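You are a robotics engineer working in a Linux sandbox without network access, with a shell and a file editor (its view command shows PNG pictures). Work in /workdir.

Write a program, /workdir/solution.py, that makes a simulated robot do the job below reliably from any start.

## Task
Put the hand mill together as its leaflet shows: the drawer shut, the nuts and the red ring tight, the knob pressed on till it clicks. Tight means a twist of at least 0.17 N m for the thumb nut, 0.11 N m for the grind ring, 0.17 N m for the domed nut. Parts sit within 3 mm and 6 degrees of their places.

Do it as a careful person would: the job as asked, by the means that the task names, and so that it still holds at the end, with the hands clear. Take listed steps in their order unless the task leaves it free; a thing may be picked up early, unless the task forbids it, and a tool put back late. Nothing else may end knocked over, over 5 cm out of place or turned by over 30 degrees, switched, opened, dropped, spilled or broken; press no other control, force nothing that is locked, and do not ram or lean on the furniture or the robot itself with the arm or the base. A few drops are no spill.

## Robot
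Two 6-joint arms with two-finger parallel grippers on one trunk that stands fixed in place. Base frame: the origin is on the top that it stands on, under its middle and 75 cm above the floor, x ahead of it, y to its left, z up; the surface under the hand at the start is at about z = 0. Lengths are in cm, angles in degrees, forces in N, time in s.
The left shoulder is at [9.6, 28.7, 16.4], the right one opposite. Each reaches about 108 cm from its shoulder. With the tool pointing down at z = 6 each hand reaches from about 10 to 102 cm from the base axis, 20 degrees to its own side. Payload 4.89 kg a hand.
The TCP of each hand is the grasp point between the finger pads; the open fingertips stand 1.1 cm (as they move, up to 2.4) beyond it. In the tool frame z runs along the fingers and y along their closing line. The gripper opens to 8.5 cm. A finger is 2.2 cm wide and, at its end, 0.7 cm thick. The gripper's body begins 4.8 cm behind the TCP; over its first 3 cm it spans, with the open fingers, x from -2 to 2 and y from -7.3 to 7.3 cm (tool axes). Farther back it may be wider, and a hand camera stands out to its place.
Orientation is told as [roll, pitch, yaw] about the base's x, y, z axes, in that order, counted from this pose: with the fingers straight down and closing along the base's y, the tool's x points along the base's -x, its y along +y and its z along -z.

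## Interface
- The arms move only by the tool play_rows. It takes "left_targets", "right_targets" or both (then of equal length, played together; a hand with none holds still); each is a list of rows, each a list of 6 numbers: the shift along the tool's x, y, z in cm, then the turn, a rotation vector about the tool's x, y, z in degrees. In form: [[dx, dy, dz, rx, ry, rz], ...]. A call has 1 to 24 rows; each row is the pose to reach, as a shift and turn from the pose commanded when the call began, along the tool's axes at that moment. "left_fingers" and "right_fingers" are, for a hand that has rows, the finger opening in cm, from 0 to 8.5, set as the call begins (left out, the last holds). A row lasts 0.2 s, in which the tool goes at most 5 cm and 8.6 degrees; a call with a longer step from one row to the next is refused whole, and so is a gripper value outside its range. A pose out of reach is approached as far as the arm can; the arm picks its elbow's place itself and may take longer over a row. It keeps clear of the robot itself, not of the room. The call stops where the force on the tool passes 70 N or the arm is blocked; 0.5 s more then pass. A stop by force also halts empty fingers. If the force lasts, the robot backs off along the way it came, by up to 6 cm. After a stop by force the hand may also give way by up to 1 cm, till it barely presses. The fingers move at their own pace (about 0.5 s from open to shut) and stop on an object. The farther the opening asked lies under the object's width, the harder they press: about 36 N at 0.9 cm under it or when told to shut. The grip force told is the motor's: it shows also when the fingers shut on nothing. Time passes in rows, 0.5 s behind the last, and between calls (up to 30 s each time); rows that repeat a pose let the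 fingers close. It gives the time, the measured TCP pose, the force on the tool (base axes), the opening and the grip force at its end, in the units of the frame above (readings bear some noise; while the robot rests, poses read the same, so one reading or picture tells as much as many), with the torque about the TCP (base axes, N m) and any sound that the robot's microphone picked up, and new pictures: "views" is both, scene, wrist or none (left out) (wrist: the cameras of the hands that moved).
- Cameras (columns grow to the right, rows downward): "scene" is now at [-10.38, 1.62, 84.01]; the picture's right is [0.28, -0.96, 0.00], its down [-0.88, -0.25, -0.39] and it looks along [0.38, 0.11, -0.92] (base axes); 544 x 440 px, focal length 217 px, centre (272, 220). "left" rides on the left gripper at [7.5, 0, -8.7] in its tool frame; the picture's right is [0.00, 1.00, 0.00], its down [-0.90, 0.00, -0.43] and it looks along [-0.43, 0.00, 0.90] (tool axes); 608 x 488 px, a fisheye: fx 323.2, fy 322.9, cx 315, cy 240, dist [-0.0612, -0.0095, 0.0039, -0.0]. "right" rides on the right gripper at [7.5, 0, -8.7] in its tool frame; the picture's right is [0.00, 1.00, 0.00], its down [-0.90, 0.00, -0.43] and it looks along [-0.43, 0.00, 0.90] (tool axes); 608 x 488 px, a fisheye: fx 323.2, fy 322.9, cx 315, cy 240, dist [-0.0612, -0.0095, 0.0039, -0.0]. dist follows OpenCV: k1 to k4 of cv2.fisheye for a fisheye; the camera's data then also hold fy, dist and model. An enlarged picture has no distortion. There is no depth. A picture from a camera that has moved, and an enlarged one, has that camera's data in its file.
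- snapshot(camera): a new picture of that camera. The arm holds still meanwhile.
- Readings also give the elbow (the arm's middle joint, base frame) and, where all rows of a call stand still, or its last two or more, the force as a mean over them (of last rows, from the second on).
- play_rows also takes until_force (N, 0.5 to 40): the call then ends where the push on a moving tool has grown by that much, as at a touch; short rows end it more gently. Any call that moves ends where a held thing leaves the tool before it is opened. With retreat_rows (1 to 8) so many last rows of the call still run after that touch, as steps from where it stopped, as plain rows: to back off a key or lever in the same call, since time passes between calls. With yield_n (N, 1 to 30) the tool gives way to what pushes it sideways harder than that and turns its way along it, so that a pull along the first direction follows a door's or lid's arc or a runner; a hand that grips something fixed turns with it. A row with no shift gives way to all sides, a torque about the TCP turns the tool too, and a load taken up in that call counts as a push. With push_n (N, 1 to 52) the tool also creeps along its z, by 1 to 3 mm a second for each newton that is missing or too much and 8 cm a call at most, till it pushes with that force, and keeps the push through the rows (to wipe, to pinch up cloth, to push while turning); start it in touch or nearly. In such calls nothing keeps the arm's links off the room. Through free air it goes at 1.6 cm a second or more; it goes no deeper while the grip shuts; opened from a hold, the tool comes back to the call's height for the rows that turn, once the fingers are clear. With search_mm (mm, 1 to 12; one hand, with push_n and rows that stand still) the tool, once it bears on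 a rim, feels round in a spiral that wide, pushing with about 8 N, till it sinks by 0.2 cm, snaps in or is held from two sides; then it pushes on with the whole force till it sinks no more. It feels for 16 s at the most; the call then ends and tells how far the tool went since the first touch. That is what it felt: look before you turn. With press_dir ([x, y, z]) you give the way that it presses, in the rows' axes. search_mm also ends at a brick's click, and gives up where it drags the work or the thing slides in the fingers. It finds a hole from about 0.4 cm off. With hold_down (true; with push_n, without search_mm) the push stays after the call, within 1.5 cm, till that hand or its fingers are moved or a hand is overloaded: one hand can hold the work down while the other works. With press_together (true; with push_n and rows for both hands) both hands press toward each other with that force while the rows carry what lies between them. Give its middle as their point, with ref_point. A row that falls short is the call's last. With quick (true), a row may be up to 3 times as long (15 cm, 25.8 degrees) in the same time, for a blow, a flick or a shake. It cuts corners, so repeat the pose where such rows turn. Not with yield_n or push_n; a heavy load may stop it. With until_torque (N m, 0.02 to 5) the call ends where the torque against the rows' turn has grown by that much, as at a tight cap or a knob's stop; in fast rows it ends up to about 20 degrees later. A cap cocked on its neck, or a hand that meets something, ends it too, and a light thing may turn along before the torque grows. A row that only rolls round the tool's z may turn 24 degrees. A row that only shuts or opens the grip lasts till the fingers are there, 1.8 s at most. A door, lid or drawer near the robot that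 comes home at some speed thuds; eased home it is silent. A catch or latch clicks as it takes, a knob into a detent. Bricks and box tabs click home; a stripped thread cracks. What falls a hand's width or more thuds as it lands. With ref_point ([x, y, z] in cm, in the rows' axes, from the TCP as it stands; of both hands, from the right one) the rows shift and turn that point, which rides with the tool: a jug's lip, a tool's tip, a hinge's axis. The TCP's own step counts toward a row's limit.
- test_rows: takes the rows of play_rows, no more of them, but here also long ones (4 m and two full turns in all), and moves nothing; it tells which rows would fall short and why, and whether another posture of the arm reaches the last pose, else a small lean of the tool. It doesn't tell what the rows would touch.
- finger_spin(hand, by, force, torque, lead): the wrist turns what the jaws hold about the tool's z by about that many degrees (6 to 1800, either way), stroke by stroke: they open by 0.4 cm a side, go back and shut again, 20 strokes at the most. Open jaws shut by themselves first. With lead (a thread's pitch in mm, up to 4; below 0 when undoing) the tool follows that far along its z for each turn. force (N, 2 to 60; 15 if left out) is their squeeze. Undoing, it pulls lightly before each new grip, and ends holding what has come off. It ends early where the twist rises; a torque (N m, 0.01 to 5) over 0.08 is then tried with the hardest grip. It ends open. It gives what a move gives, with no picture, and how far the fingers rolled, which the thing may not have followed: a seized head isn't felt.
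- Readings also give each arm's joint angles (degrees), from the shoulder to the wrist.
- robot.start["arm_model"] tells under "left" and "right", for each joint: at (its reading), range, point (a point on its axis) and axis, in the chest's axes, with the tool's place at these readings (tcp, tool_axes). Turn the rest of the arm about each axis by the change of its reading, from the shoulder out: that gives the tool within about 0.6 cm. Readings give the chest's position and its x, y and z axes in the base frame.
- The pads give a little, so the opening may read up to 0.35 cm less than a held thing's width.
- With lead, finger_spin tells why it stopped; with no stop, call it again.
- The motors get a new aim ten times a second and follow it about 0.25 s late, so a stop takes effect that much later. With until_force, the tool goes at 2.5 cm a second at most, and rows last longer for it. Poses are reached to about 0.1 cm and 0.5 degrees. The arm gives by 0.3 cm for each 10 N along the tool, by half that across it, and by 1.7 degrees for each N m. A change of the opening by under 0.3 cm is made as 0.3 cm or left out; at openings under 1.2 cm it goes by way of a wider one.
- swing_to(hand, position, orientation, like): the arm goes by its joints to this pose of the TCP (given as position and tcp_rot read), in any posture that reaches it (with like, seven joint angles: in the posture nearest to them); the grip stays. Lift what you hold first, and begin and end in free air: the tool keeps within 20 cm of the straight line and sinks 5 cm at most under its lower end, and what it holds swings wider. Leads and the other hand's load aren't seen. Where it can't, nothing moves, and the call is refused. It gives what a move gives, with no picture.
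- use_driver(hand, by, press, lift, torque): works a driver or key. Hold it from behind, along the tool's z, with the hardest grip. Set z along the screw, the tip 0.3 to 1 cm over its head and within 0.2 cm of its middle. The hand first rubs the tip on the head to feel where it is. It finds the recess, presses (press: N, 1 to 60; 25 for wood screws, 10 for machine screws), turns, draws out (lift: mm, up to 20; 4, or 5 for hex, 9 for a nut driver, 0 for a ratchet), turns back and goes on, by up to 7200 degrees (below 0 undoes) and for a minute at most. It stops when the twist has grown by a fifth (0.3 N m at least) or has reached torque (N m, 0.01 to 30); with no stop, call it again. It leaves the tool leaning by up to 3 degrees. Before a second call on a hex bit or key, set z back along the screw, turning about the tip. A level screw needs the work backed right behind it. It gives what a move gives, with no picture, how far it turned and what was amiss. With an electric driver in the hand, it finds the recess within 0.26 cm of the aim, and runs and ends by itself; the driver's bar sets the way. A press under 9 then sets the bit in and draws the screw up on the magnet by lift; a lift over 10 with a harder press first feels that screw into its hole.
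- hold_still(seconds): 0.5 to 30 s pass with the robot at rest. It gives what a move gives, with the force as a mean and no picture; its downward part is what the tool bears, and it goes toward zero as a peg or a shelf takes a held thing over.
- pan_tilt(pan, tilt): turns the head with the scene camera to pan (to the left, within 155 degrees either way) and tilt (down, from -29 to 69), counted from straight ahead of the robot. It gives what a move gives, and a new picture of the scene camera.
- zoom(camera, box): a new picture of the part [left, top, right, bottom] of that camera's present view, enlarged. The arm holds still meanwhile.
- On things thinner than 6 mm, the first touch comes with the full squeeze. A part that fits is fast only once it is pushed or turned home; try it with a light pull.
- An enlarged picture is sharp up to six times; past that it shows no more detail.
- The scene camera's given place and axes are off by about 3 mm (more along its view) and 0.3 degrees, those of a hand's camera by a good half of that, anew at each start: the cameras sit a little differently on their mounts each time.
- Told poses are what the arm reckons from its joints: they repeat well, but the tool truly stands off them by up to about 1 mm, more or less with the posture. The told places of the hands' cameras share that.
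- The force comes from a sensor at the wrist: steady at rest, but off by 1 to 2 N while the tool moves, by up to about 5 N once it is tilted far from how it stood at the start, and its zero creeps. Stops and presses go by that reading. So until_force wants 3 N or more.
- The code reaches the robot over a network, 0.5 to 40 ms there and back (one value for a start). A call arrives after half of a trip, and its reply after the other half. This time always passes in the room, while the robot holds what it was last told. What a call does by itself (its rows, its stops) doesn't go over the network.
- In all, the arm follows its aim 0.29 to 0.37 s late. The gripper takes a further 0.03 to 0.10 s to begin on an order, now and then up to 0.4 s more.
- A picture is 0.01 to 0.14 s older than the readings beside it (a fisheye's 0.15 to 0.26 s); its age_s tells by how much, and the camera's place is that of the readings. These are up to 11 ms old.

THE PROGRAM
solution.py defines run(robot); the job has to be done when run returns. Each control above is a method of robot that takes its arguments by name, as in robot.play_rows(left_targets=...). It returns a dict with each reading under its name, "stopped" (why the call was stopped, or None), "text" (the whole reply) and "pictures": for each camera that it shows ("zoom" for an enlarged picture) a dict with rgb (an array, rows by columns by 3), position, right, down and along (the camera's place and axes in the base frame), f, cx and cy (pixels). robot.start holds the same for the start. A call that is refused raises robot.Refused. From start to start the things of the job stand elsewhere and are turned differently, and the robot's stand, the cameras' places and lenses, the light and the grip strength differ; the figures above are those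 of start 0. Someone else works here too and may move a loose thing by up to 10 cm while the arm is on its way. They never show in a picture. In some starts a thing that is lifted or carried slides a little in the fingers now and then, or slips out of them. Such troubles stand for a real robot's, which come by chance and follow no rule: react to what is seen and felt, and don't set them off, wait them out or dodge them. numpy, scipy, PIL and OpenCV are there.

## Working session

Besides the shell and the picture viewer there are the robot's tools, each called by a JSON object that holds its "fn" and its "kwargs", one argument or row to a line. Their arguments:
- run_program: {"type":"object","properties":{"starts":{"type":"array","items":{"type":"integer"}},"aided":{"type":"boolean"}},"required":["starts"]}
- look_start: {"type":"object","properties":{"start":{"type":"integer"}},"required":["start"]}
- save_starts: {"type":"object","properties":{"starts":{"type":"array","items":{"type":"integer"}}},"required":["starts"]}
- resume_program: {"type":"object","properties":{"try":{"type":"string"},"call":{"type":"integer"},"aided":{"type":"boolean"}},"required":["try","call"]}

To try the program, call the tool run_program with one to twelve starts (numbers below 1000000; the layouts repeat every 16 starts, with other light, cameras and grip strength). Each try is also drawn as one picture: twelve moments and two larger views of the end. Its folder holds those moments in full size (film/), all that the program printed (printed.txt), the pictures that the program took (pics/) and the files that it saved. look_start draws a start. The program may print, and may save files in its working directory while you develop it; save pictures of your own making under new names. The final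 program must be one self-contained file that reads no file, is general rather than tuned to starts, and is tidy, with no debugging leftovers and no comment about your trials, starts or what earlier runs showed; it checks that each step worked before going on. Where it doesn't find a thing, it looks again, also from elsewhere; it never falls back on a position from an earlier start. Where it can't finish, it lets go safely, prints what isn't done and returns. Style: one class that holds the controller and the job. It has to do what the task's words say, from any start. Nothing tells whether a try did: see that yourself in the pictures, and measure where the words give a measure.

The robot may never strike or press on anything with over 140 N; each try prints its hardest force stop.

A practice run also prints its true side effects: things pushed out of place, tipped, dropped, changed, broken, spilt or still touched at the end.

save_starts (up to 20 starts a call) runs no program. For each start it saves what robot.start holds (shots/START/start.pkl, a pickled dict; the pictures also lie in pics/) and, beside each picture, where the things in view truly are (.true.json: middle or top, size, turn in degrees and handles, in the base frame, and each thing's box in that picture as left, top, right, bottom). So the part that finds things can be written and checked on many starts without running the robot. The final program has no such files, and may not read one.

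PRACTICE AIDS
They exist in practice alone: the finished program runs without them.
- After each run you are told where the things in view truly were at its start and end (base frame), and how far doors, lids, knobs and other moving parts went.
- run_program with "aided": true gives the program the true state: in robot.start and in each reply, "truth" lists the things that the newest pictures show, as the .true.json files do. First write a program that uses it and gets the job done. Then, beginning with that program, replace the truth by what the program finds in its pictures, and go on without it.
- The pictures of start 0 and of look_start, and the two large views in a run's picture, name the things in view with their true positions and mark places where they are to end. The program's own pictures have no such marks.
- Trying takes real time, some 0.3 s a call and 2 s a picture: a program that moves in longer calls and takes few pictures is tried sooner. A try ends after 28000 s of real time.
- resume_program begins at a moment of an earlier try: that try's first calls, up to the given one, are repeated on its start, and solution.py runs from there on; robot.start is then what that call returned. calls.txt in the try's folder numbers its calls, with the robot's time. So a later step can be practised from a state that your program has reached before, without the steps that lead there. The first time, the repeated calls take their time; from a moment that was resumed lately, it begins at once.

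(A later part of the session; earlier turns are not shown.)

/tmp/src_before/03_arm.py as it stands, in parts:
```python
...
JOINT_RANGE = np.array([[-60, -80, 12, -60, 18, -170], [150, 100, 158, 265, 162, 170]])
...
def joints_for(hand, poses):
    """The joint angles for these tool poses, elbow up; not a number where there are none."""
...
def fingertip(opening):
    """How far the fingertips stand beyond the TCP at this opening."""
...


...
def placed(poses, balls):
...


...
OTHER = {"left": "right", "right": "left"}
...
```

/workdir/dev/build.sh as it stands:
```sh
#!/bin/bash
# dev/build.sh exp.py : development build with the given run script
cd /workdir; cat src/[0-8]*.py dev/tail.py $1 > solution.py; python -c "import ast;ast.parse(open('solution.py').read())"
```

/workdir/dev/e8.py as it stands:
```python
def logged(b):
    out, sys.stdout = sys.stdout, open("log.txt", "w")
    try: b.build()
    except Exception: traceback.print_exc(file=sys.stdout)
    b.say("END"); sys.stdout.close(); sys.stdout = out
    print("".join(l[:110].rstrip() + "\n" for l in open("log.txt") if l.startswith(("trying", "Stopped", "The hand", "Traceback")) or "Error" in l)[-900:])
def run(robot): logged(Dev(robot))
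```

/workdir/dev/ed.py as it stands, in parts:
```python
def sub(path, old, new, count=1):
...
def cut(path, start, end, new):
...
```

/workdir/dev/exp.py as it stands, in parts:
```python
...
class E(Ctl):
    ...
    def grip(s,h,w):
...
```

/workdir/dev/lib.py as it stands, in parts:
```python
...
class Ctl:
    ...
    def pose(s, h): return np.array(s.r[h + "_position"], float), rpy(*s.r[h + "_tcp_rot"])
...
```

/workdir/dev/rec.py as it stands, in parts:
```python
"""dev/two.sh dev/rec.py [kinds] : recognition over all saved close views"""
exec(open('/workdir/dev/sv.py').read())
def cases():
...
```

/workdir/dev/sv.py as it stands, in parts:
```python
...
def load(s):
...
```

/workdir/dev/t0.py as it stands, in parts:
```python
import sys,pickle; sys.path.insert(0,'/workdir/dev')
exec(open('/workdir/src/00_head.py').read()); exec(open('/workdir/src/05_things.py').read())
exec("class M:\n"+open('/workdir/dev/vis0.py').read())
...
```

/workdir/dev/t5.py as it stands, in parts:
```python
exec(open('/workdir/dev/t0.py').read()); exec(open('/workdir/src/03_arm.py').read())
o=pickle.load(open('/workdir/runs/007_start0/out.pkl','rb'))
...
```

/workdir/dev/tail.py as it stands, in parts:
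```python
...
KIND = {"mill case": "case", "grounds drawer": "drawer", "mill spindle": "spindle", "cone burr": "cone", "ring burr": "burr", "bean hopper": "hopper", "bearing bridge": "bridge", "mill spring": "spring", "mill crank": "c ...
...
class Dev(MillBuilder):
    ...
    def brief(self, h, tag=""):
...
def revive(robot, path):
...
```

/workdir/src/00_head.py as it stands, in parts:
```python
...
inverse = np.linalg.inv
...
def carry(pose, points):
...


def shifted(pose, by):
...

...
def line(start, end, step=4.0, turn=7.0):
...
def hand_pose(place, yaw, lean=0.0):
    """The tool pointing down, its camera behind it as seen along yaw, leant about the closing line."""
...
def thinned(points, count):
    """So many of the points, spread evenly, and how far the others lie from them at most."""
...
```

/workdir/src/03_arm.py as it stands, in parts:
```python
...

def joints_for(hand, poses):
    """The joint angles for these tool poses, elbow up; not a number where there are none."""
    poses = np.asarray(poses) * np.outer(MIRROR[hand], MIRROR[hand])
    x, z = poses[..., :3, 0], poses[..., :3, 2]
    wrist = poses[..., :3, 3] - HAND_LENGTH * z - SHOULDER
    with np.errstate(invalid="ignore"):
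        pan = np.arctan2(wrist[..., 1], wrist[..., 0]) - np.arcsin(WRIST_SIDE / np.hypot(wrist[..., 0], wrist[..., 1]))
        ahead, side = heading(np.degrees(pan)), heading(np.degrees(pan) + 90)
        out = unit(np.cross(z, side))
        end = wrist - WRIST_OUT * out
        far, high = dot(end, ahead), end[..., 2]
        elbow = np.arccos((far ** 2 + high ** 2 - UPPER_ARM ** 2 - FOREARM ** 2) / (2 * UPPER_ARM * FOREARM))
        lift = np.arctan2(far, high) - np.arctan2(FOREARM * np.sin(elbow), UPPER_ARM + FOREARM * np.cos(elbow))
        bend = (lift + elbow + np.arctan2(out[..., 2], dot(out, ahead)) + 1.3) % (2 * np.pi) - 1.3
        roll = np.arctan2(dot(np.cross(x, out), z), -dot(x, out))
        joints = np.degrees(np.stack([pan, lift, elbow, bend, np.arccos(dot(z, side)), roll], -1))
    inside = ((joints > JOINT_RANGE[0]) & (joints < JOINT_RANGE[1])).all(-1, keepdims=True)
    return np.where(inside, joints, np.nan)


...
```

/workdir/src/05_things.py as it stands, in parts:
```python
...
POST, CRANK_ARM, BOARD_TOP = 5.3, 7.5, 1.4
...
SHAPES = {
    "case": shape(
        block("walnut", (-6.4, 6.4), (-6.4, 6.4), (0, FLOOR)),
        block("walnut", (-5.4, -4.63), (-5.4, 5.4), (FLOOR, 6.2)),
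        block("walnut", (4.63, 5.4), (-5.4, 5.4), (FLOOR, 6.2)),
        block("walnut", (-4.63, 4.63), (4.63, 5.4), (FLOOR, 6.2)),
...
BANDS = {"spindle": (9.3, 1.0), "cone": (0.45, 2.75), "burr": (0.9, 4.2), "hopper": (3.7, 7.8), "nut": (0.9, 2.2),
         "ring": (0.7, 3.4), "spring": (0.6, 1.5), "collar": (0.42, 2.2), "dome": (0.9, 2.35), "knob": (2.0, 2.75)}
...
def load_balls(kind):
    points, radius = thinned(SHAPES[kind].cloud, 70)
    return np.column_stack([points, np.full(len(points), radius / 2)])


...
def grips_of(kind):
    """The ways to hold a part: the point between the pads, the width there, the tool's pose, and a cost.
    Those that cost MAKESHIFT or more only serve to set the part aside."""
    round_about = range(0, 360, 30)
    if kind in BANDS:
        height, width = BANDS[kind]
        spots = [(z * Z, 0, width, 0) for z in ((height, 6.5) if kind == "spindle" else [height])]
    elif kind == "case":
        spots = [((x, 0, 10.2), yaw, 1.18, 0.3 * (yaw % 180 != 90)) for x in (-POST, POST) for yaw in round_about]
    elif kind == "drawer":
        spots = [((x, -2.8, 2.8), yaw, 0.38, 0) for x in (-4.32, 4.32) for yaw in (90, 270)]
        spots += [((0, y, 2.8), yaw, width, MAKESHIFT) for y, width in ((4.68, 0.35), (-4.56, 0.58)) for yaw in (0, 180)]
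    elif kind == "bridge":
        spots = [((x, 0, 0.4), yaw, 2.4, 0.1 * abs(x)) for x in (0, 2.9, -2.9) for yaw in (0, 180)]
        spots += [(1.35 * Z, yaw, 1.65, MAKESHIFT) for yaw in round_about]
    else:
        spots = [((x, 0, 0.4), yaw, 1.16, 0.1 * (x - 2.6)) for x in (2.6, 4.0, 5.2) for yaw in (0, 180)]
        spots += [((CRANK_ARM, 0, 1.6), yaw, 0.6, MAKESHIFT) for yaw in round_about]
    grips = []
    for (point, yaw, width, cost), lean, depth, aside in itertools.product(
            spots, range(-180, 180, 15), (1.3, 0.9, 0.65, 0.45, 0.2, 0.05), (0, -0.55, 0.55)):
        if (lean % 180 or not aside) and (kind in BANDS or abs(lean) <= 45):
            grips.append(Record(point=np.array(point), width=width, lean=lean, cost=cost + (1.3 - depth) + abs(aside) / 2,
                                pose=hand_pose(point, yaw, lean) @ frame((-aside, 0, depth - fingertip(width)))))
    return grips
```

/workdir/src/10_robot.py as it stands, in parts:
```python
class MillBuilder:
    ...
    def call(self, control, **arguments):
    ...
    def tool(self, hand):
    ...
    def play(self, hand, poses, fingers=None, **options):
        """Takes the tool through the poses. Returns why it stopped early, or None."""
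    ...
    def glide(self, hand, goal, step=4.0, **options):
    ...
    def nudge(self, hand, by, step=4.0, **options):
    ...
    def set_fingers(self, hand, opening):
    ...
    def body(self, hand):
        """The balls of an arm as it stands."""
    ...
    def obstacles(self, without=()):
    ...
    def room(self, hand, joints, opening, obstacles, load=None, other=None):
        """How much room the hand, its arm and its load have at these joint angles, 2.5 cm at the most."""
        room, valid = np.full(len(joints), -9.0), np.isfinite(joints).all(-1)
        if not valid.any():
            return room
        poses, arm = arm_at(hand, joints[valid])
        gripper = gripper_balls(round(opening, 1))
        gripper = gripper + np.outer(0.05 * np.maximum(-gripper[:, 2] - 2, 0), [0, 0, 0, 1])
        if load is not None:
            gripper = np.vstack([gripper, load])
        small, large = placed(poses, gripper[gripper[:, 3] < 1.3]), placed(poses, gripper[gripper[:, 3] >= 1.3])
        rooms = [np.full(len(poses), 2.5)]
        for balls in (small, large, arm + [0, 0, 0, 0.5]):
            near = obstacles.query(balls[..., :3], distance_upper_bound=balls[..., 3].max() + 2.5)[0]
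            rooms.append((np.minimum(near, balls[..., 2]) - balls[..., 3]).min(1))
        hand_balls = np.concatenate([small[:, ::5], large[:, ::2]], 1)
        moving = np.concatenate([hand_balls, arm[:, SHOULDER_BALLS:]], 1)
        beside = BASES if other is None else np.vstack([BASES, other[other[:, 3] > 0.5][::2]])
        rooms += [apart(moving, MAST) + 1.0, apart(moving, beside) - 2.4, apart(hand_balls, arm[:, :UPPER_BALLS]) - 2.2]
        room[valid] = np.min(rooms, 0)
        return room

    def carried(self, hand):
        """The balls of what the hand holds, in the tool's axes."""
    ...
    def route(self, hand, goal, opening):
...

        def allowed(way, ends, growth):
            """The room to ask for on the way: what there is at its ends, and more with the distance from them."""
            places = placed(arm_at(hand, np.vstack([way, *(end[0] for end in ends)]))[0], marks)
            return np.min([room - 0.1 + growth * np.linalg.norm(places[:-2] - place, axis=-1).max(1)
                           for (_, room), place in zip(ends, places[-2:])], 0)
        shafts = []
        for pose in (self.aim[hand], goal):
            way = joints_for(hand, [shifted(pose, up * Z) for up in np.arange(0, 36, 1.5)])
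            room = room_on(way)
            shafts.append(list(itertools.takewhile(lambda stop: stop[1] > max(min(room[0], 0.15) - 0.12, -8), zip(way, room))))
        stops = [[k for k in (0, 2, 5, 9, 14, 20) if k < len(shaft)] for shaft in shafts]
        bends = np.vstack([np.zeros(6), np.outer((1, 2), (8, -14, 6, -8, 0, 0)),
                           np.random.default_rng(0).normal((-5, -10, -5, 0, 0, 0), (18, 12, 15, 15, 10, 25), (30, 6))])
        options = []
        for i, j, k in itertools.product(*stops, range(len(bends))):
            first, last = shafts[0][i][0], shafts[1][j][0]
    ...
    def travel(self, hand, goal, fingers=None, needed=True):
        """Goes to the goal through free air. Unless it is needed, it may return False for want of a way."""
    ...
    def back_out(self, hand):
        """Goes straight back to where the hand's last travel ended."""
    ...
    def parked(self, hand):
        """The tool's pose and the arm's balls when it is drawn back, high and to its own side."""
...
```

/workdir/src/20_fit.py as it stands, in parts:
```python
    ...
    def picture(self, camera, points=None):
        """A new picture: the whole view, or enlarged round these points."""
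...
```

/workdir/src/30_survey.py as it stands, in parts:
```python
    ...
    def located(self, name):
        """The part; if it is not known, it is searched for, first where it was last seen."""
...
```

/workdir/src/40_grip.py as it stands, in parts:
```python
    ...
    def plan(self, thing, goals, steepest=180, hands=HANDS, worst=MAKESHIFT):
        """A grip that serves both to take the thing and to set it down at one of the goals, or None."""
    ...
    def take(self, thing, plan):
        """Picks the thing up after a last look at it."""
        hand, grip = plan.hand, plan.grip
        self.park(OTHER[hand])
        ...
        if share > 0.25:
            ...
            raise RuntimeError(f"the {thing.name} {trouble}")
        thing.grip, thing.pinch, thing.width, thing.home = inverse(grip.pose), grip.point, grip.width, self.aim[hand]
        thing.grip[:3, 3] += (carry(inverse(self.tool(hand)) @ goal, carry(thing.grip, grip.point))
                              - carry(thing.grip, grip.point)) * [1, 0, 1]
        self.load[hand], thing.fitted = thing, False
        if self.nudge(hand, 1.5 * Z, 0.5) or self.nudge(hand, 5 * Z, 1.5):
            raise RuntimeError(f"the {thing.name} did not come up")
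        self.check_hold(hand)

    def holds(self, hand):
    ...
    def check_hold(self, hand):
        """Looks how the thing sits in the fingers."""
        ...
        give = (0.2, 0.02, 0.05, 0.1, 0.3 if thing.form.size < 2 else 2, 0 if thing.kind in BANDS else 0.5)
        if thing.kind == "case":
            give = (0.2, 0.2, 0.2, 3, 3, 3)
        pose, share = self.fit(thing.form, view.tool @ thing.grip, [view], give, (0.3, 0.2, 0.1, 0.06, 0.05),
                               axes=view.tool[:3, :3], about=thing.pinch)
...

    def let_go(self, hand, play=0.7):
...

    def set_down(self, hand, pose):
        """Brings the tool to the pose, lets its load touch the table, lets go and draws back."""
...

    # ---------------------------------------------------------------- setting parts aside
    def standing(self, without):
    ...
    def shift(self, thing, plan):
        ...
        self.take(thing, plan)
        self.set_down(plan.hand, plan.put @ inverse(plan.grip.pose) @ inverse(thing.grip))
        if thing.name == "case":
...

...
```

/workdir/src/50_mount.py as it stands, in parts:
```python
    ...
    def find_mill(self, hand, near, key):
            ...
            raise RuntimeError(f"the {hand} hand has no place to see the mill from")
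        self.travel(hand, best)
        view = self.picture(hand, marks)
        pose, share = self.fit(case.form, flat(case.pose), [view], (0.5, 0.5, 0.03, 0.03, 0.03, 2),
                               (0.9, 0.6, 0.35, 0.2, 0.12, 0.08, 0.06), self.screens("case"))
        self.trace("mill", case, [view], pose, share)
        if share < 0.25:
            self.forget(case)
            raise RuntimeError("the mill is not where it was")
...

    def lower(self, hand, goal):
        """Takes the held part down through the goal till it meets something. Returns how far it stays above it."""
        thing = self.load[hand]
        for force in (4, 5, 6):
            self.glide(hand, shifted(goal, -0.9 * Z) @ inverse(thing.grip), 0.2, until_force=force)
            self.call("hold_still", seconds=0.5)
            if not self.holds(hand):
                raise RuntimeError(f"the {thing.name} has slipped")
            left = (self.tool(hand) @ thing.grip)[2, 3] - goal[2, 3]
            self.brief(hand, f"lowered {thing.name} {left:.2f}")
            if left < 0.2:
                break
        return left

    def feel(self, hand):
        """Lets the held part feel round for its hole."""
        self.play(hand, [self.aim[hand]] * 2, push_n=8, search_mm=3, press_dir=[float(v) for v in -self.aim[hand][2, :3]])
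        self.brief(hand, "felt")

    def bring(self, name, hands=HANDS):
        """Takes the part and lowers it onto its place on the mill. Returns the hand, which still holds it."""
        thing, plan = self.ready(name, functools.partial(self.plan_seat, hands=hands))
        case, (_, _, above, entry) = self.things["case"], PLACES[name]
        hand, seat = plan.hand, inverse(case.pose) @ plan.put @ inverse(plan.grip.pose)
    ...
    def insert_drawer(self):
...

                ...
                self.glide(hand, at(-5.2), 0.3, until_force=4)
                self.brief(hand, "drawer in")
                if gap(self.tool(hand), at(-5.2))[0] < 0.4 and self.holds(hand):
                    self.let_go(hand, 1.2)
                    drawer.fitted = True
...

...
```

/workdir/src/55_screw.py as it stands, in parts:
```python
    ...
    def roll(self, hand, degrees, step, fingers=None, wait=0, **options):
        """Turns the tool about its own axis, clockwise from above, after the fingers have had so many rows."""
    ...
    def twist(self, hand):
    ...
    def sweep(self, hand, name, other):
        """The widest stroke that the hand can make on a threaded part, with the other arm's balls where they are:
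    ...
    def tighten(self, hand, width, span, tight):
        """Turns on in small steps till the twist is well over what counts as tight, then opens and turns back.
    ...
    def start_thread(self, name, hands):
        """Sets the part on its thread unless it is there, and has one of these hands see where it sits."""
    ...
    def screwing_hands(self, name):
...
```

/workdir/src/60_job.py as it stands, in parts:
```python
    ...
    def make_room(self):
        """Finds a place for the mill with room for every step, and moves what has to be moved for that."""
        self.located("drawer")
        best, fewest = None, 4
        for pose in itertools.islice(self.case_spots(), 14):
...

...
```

View /workdir/pics/a.png

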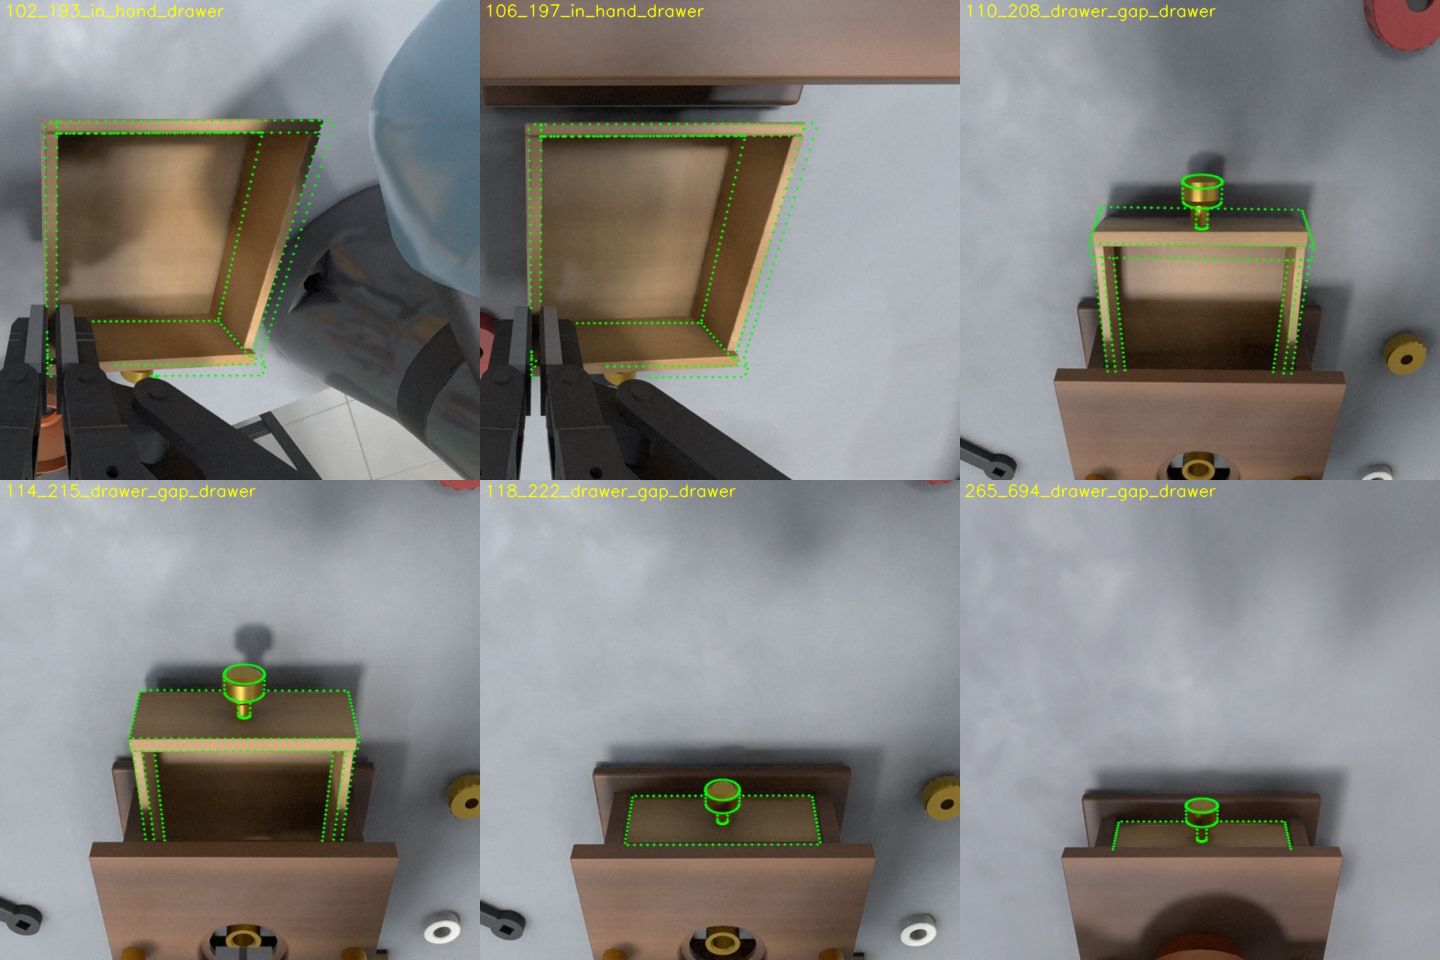

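```bash
cd /workdir; grep -h "felt\|tight\|STEP 1[0-9]" runs/036_start8/log.txt | cut -c1-200; cat > dev/e10.py <<'EOF'
def run(robot):
    b = revive(robot, '036_start8/state_13.pkl')
    for name in ("first nut", "second nut", "ring"):
        thing = b.things[name]; hand = b.start_thread(name, b.screwing_hands(name)); start, span = b.sweep(hand, name, b.parked(OTHER[hand])[1])
        width = BANDS[thing.kind][1]; first = hand_pose(thing.pose[:3, 3] + (0.5 + fingertip(width)) * Z, start)
        b.travel(hand, shifted(first, 2.5 * Z), width + 0.8); b.glide(hand, first, 0.8); zero = b.twist(hand); b.set_fingers(hand, 0); out = []
        for k in range(14):
            b.call("snapshot", camera=hand)
            t = min((t for t in b.truth if KIND.get(t["name"]) == thing.kind), key=lambda t: np.linalg.norm(t["centre"] - thing.pose[:3, 3])); c = [t["yaw"] for t in b.truth if t["name"] == "mill case"][0]
            out.append(f"{b.twist(hand) - zero:.2f}@{t['yaw'] - c:.0f}/{c:.0f}"); b.roll(hand, 2, 5)
        print(name, b.now[hand + "_grasp_force"], *out)
        b.set_fingers(hand, width + 0.8); b.back_out(hand)
EOF
dev/build.sh dev/e10.py
```

```text
#337 828s/475 STEP 10 screw the first nut tight
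#399 968s/583 felt [0.   0.13 0.1  0.12 0.21 0.24 0.29] 0.01
#400 970s/584 tight first nut 6.0212349434834485 0.29
#401 971s/584 STEP 11 screw the second nut tight
#468 1122s/714 felt [0.   0.08 0.1  0.13 0.2  0.23 0.27] 0.01
#469 1125s/716 tight second nut 6.1686472549743065 0.27
#470 1127s/716 STEP 12 screw the ring tight
#511 1225s/792 felt [0.   0.14 0.18] 0.01
#512 1227s/793 tight ring 2.9704965751604755 0.18
#513 1228s/793 STEP 13 put the spring on
#531 1257s/812 STEP 14 put the collar on
#549 1289s/832 STEP 15 put the crank on
#577 1334s/866 felt [33.66, 3.86, 19.41] [-0.2, -0.2, 34.6] F [-0.8, -1.2, -0.4] T [-0.08, -0.03, -0.01] o 1.2 43.8 the right tool went since the first touch: [-0.07, -0.16, -1.3] stopped in row 2 (ri
#583 1342s/874 STEP 16 screw the domed nut tight
#646 1492s/1039 felt [0.   0.11 0.15 0.17 0.22 0.24 0.26] 0.0
#647 1494s/1042 tight dome 5.980955977726631 0.26
#650 1504s/1050 STEP 17 press the knob on
#683 1551s/1106 STEP 18 set the crank along the bridge
#690 1570s/1113 STEP 19 see that the drawer is shut
```

{"fn": "resume_program", "kwargs": {
  "try": "036_start8",
  "call": 513,
  "aided": true
}}

```text
start 8: the program ran to its end; ended at 1314 s after 105 calls; force stops 0; side effects: none; picture: runs/039_start8/film.png
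truly, at the start (base frame, cm): mill case middle [35.4, 8.8, 6.9], turned 70.0 degrees; grounds drawer middle [19.3, 28.0, 1.9], turned 148.0 degrees; mill spindle middle [40.4, -22.7, 6.8], turned -94.0 degrees; cone burr middle [44.4, -25.8, 1.5], turned -144.0 degrees; ring burr middle [38.8, 29.1, 0.9], turned -43.0 degrees; bean hopper middle [32.3, 38.6, 2.1], turned 91.0 degrees; bearing bridge middle [33.9, 47.9, 0.9], turned 179.0 degrees; mill spring middle [17.6, -4.5, 0.6], turned -144.0 degrees; spring collar middle [47.8, -1.8, 0.4], turned 101.0 degrees; mill crank middle [19.5, 4.2, 1.1], turned 135.0 degrees; thumb nut middle [30.3, -28.6, 0.7], turned -158.0 degrees; thumb nut middle [47.8, 8.8, 0.7], turned 82.0 degrees; grind ring middle [45.6, 24.3, 0.7], turned -3.0 degrees; domed nut middle [30.4, -16.4, 2.3], turned 61.0 degrees; crank knob middle [25.4, -17.9, 1.5], turned 43.0 degrees; pizza box lid flap middle [38.5, 58.5, 0.2], turned to 0.0 degrees (shut 90.0, open 0.0)
truly, at the end (base frame, cm): mill case middle [35.8, 5.4, 6.9], turned 160.0 degrees; grounds drawer middle [36.2, 6.6, 2.9], turned 160.0 degrees; mill spindle middle [35.8, 5.4, 11.8], turned -82.0 degrees; cone burr middle [35.8, 5.4, 7.5], turned -169.0 degrees; ring burr middle [35.8, 5.4, 7.5], turned -100.0 degrees; bean hopper middle [35.8, 5.4, 9.7], turned 64.0 degrees; bearing bridge middle [35.8, 5.4, 12.7], turned 160.0 degrees; mill spring middle [17.6, -4.5, 0.6], turned -144.0 degrees; spring collar middle [47.8, -1.8, 0.4], turned 101.0 degrees; mill crank middle [19.5, 4.2, 1.1], turned 135.0 degrees; thumb nut middle [30.8, 7.2, 13.3], turned -179.0 degrees; thumb nut middle [40.8, 3.6, 13.3], turned 33.0 degrees; grind ring middle [35.8, 5.4, 13.4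], turned -53.0 degrees; domed nut middle [30.4, -16.4, 2.3], turned 61.0 degrees; crank knob middle [25.4, -17.9, 1.5], turned 43.0 degrees; mill parts board middle [35.4, -14.3, 1.1], turned -94.0 degrees
truly, parts that move: pizza box lid flap turns from 90 (shut) to 0 (open) degrees: 0 at the start, 0 to 0 on the way, 0 at the end
#515 1233s/588 mill case [35.84 5.34 -0.03 y170.5 t0.0] share 0.87 moved [-0.11  0.11 -0.02] [ 0.    0.   -1.95] | true err [0.06 0.06 0.07] yaw 170 tilt 0
#515 1233s/588 tip spindle [35.84 5.30 5.31 y-39.3 t0.1] share 0.67 moved [-0.  0.  0.] [-0.17  0.41  0.  ] | true err [ 0.05 -0.    0.09] yaw -72 tilt 0
first nut 43.7 0.03@-329/170 0.24@-331/170 0.30@-333/170 0.31@-334/170 0.36@-336/170 0.35@-337/170 0.29@-338/170 0.31@-338/170 0.31@-339/170 0.27@-339/170 0.20@-339/170 0.20@-339/170 0.17@-339/169 0.16@-339/169
#550 1261s/625 mill case [35.86 5.36 -0.06 y169.7 t0.0] share 0.84 moved [ 0.01  0.02 -0.03] [-0.   -0.   -0.86] | true err [0.04 0.04 0.1 ] yaw 169 tilt 0
#550 1261s/625 tip spindle [35.85 5.32 5.27 y-40.2 t0.0] share 0.75 moved [ 0. -0. -0.] [-0.02 -0.16 -0.  ] | true err [0.05 0.08 0.13] yaw -73 tilt 0
second nut 43.9 0.04@-118/169 0.26@-119/169 0.29@-121/169 0.38@-123/169 0.35@-125/169 0.35@-125/169 0.31@-126/169 0.29@-126/169 0.26@-126/169 0.27@-127/169 0.23@-127/169 0.16@-127/169 0.16@-127/169 0.14@-127/169
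#585 1289s/660 mill case [35.88 5.35 -0.01 y169.3 t0.0] share 0.88 moved [ 0.02 -0.01  0.05] [ 0.   -0.   -0.37] | true err [0.02 0.05 0.05] yaw 169 tilt 0
#585 1289s/660 tip spindle [35.88 5.31 5.32 y-40.6 t0.1] share 0.63 moved [0. 0. 0.] [-0.05  0.06  0.  ] | true err [0.02 0.08 0.08] yaw -73 tilt 0
ring 43.6 -0.02@-206/169 0.20@-207/169 0.19@-209/169 0.19@-211/169 0.34@-213/169 0.31@-213/169 0.21@-213/169 0.31@-213/169 0.43@-213/169 0.40@-214/168 0.52@-214/168 0.48@-213/166 0.57@-213/164 0.54@-214/163
```

```bash
cd /workdir
python - <<'EOF'
import sys,pickle; sys.path.insert(0,'/workdir/dev')
d=pickle.load(open('/workdir/shots/0/start.pkl','rb'))['arm_model']['right']; print([j['range'] for j in (d['joints'] if 'joints' in d else d.values()) if isinstance(j,dict)])
from ed import *
sub('src/03_arm.py','''def joints_for(hand, poses):
    """The joint angles for these tool poses, elbow up; not a number where there are none."""''','''def joints_for(hand, poses, slack=0):
    """The joint angles for these tool poses, elbow up; not a number where there are none within the range."""''')
sub('src/03_arm.py','((joints > JOINT_RANGE[0]) & (joints < JOINT_RANGE[1]))','((joints > JOINT_RANGE[0] - slack) & (joints < JOINT_RANGE[1] + slack))')
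sub('src/10_robot.py','for up in np.arange(0, 36, 1.5)])','for up in np.arange(0, 36, 1.5)], slack=4)')
sub('src/10_robot.py','''        gripper = gripper + np.outer(0.05 * np.maximum(-gripper[:, 2] - 2, 0), [0, 0, 0, 1])
        if load is not None:
            gripper = np.vstack([gripper, load])
        small, large = placed(poses, gripper[gripper[:, 3] < 1.3]), placed(poses, gripper[gripper[:, 3] >= 1.3])
        rooms = [np.full(len(poses), 2.5)]
        for balls in (small, large, arm + [0, 0, 0, 0.5]):
            near = obstacles.query(balls[..., :3], distance_upper_bound=balls[..., 3].max() + 2.5)[0]
            rooms.append((np.minimum(near, balls[..., 2]) - balls[..., 3]).min(1))
        hand_balls = np.concatenate([small[:, ::5], large[:, ::2]], 1)
''','''        gripper = gripper + np.outer(0.05 * np.maximum(-gripper[:, 2] - 2, 0), [0, 0, 0, 1])
        small, large = placed(poses, gripper[gripper[:, 3] < 1.3]), placed(poses, gripper[gripper[:, 3] >= 1.3])
        held, rooms = [] if load is None else [placed(poses, load)], [np.full(len(poses), 2.5)]
        for balls in (small, large, *held, arm + [0, 0, 0, 0.5]):
            near = obstacles.query(balls[..., :3], distance_upper_bound=balls[..., 3].max() + 2.5)[0]
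            rooms.append((np.minimum(near, balls[..., 2]) - balls[..., 3]).min(1))
        hand_balls = np.concatenate([small[:, ::5], large[:, ::2], *held], 1)
''')
sub('src/05_things.py','thinned(SHAPES[kind].cloud, 70)','thinned(SHAPES[kind].cloud, 70 if SHAPES[kind].size > 3 else 30)')
sub('src/40_grip.py','''        thing.grip, thing.pinch, thing.width, thing.home = inverse(grip.pose), grip.point, grip.width, self.aim[hand]
''','''        thing.grip, thing.pinch, thing.width, thing.home = inverse(grip.pose), grip.point, grip.width, goal @ inverse(grip.pose)
''')
sub('src/40_grip.py','''        if self.nudge(hand, 1.5 * Z, 0.5) or self.nudge(hand, 5 * Z, 1.5):
            raise RuntimeError(f"the {thing.name} did not come up")
        self.check_hold(hand)
''','''        shaft = [shifted(self.aim[hand], up * Z) for up in (1.5, 2.7, 4, 5.2, 6.5)]
        room = self.room(hand, joints_for(hand, shaft, slack=4), grip.width, self.obstacles(), self.carried(hand), self.body(OTHER[hand]))
        top = shaft[np.cumprod(room > min(room[0], 0.3) - 0.1).sum() - 1]
        self.way_out[hand] = top[:3, 3]
        if self.play(hand, [*line(self.aim[hand], shaft[0], 0.5), *line(shaft[0], top, 1.5), top]):
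            raise RuntimeError(f"the {thing.name} did not come up")
        self.check_hold(hand)
''')
sub('src/40_grip.py','''        if thing.kind == "case":
            give = (0.2, 0.2, 0.2, 3, 3, 3)
''','''        if thing.kind in ("case", "drawer"):
            give = (0.2, 0.1, 0.1, 3, 3, 2)
''')
cut('src/40_grip.py','    def set_down(self, hand, pose):','    # ---------------------------------------------------------------- setting parts aside','''    def lower(self, hand, goal):
        """Takes the held part down through the goal till it meets something. Returns how far it stays above it."""
        thing = self.load[hand]
        for force in (4, 5, 6):
            self.glide(hand, shifted(goal, -0.9 * Z) @ inverse(thing.grip), 0.2, until_force=force)
            self.call("hold_still", seconds=0.5)
            if not self.holds(hand):
                raise RuntimeError(f"the {thing.name} has slipped")
            left = (self.tool(hand) @ thing.grip)[2, 3] - goal[2, 3]
            self.brief(hand, f"lowered {thing.name} {left:.2f}")
            if left < 0.2:
                break
        return left

    def set_down(self, hand, pose):
        """Sets the hand's load on the table at about this pose, lets go and draws back."""
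        self.travel(hand, shifted(pose, 1.5 * Z) @ inverse(self.load[hand].grip))
        self.lower(hand, pose)
        self.let_go(hand)
        self.nudge(hand, 6 * Z, 1.5)
        self.way_out[hand] = None

''')
sub('src/40_grip.py','self.set_down(plan.hand, plan.put @ inverse(plan.grip.pose) @ inverse(thing.grip))','self.set_down(plan.hand, plan.put @ inverse(plan.grip.pose))')
cut('src/50_mount.py','    def lower(self, hand, goal):','    def feel(self','')
sub('src/05_things.py','''spots = [((x, 0, 10.2), yaw, 1.18, 0.3 * (yaw % 180 != 90)) for x in (-POST, POST) for yaw in round_about]''','''spots = [((x, 0, 10.2), yaw, 1.18, 0) for x in (-POST, POST) for yaw in (90, 270)]''')
sub('src/50_mount.py','''        self.travel(hand, best)
        view = self.picture(hand, marks)
''','''        self.travel(hand, best)
        self.fit_mill(self.picture(hand, marks))

    def fit_mill(self, view):
        """Corrects the poses of the mill and of the spindle in it by a picture."""
        case = self.things["case"]
''')
sub('src/50_mount.py','''                self.brief(hand, "drawer in")
''','''                self.brief(hand, "drawer in")
                self.fit_mill(self.picture(hand, carry(case.pose, case.form.corners)))
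''')
sub('src/60_job.py','''        self.located("drawer")
''','''        for name in ("drawer", *self.last_seen):
            self.located(name)
''')
EOF
grep -n "last_seen" src/*.py; dev/two.sh dev/t18.py 5 8 11 12
```

```text
[]
src/10_robot.py:13:        self.things, self.last_seen = {}, {}
src/30_survey.py:110:        self.last_seen[thing.name] = thing.pose[:2, 3]
src/30_survey.py:116:        if name not in self.things and name in self.last_seen:
src/30_survey.py:117:            self.search([name], [self.last_seen[name]])
src/60_job.py:63:        for name in ("drawer", *self.last_seen):
src/60_job.py:84:        poses = self.candidates("case", views, [self.last_seen.pop("case")], 14)
src/60_job.py:106:        if "case" in self.last_seen:
L5 [35.20 12.70 0.00 y23.0 t0.0]
    spot [32.03 17.00 0.00 y53.0 t0.0] [('case', True)] []
    shift case right [32.03 17.00 0.00 y53.0 t0.0]
    crank -45 46s
L11 [14.40 8.70 0.00 y12.0 t0.0]
    spot [32.73 12.50 0.00 y-93.0 t0.0] [('hopper', True), ('case', True)] []
    shift hopper right [38.73 24.50 0.00 y60.0 t0.0]
    shift case right [32.73 12.50 0.00 y-93.0 t0.0]
    crank 45 24s
L8 [35.40 8.80 0.00 y70.0 t0.0]
    spot [32.13 12.70 0.00 y100.0 t0.0] [('case', True)] ['drawer', 'dome']
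    spot [32.13 9.70 0.00 y115.0 t0.0] [('case', True)] []
    shift case left [32.13 9.70 0.00 y115.0 t0.0]
    crank -45 43s
L12 [21.10 30.30 0.00 y144.0 t0.0]
    spot [33.43 29.50 0.00 y174.0 t0.0] [('spring', True), ('case', True)] []
    shift spring left [48.43 8.50 0.00 y-20.0 t0.0]
    shift case left [33.43 29.50 0.00 y174.0 t0.0]
    crank 45 40s
```

```bash
cd /workdir; dev/build.sh dev/e8.py
```

```text
(no output)
```

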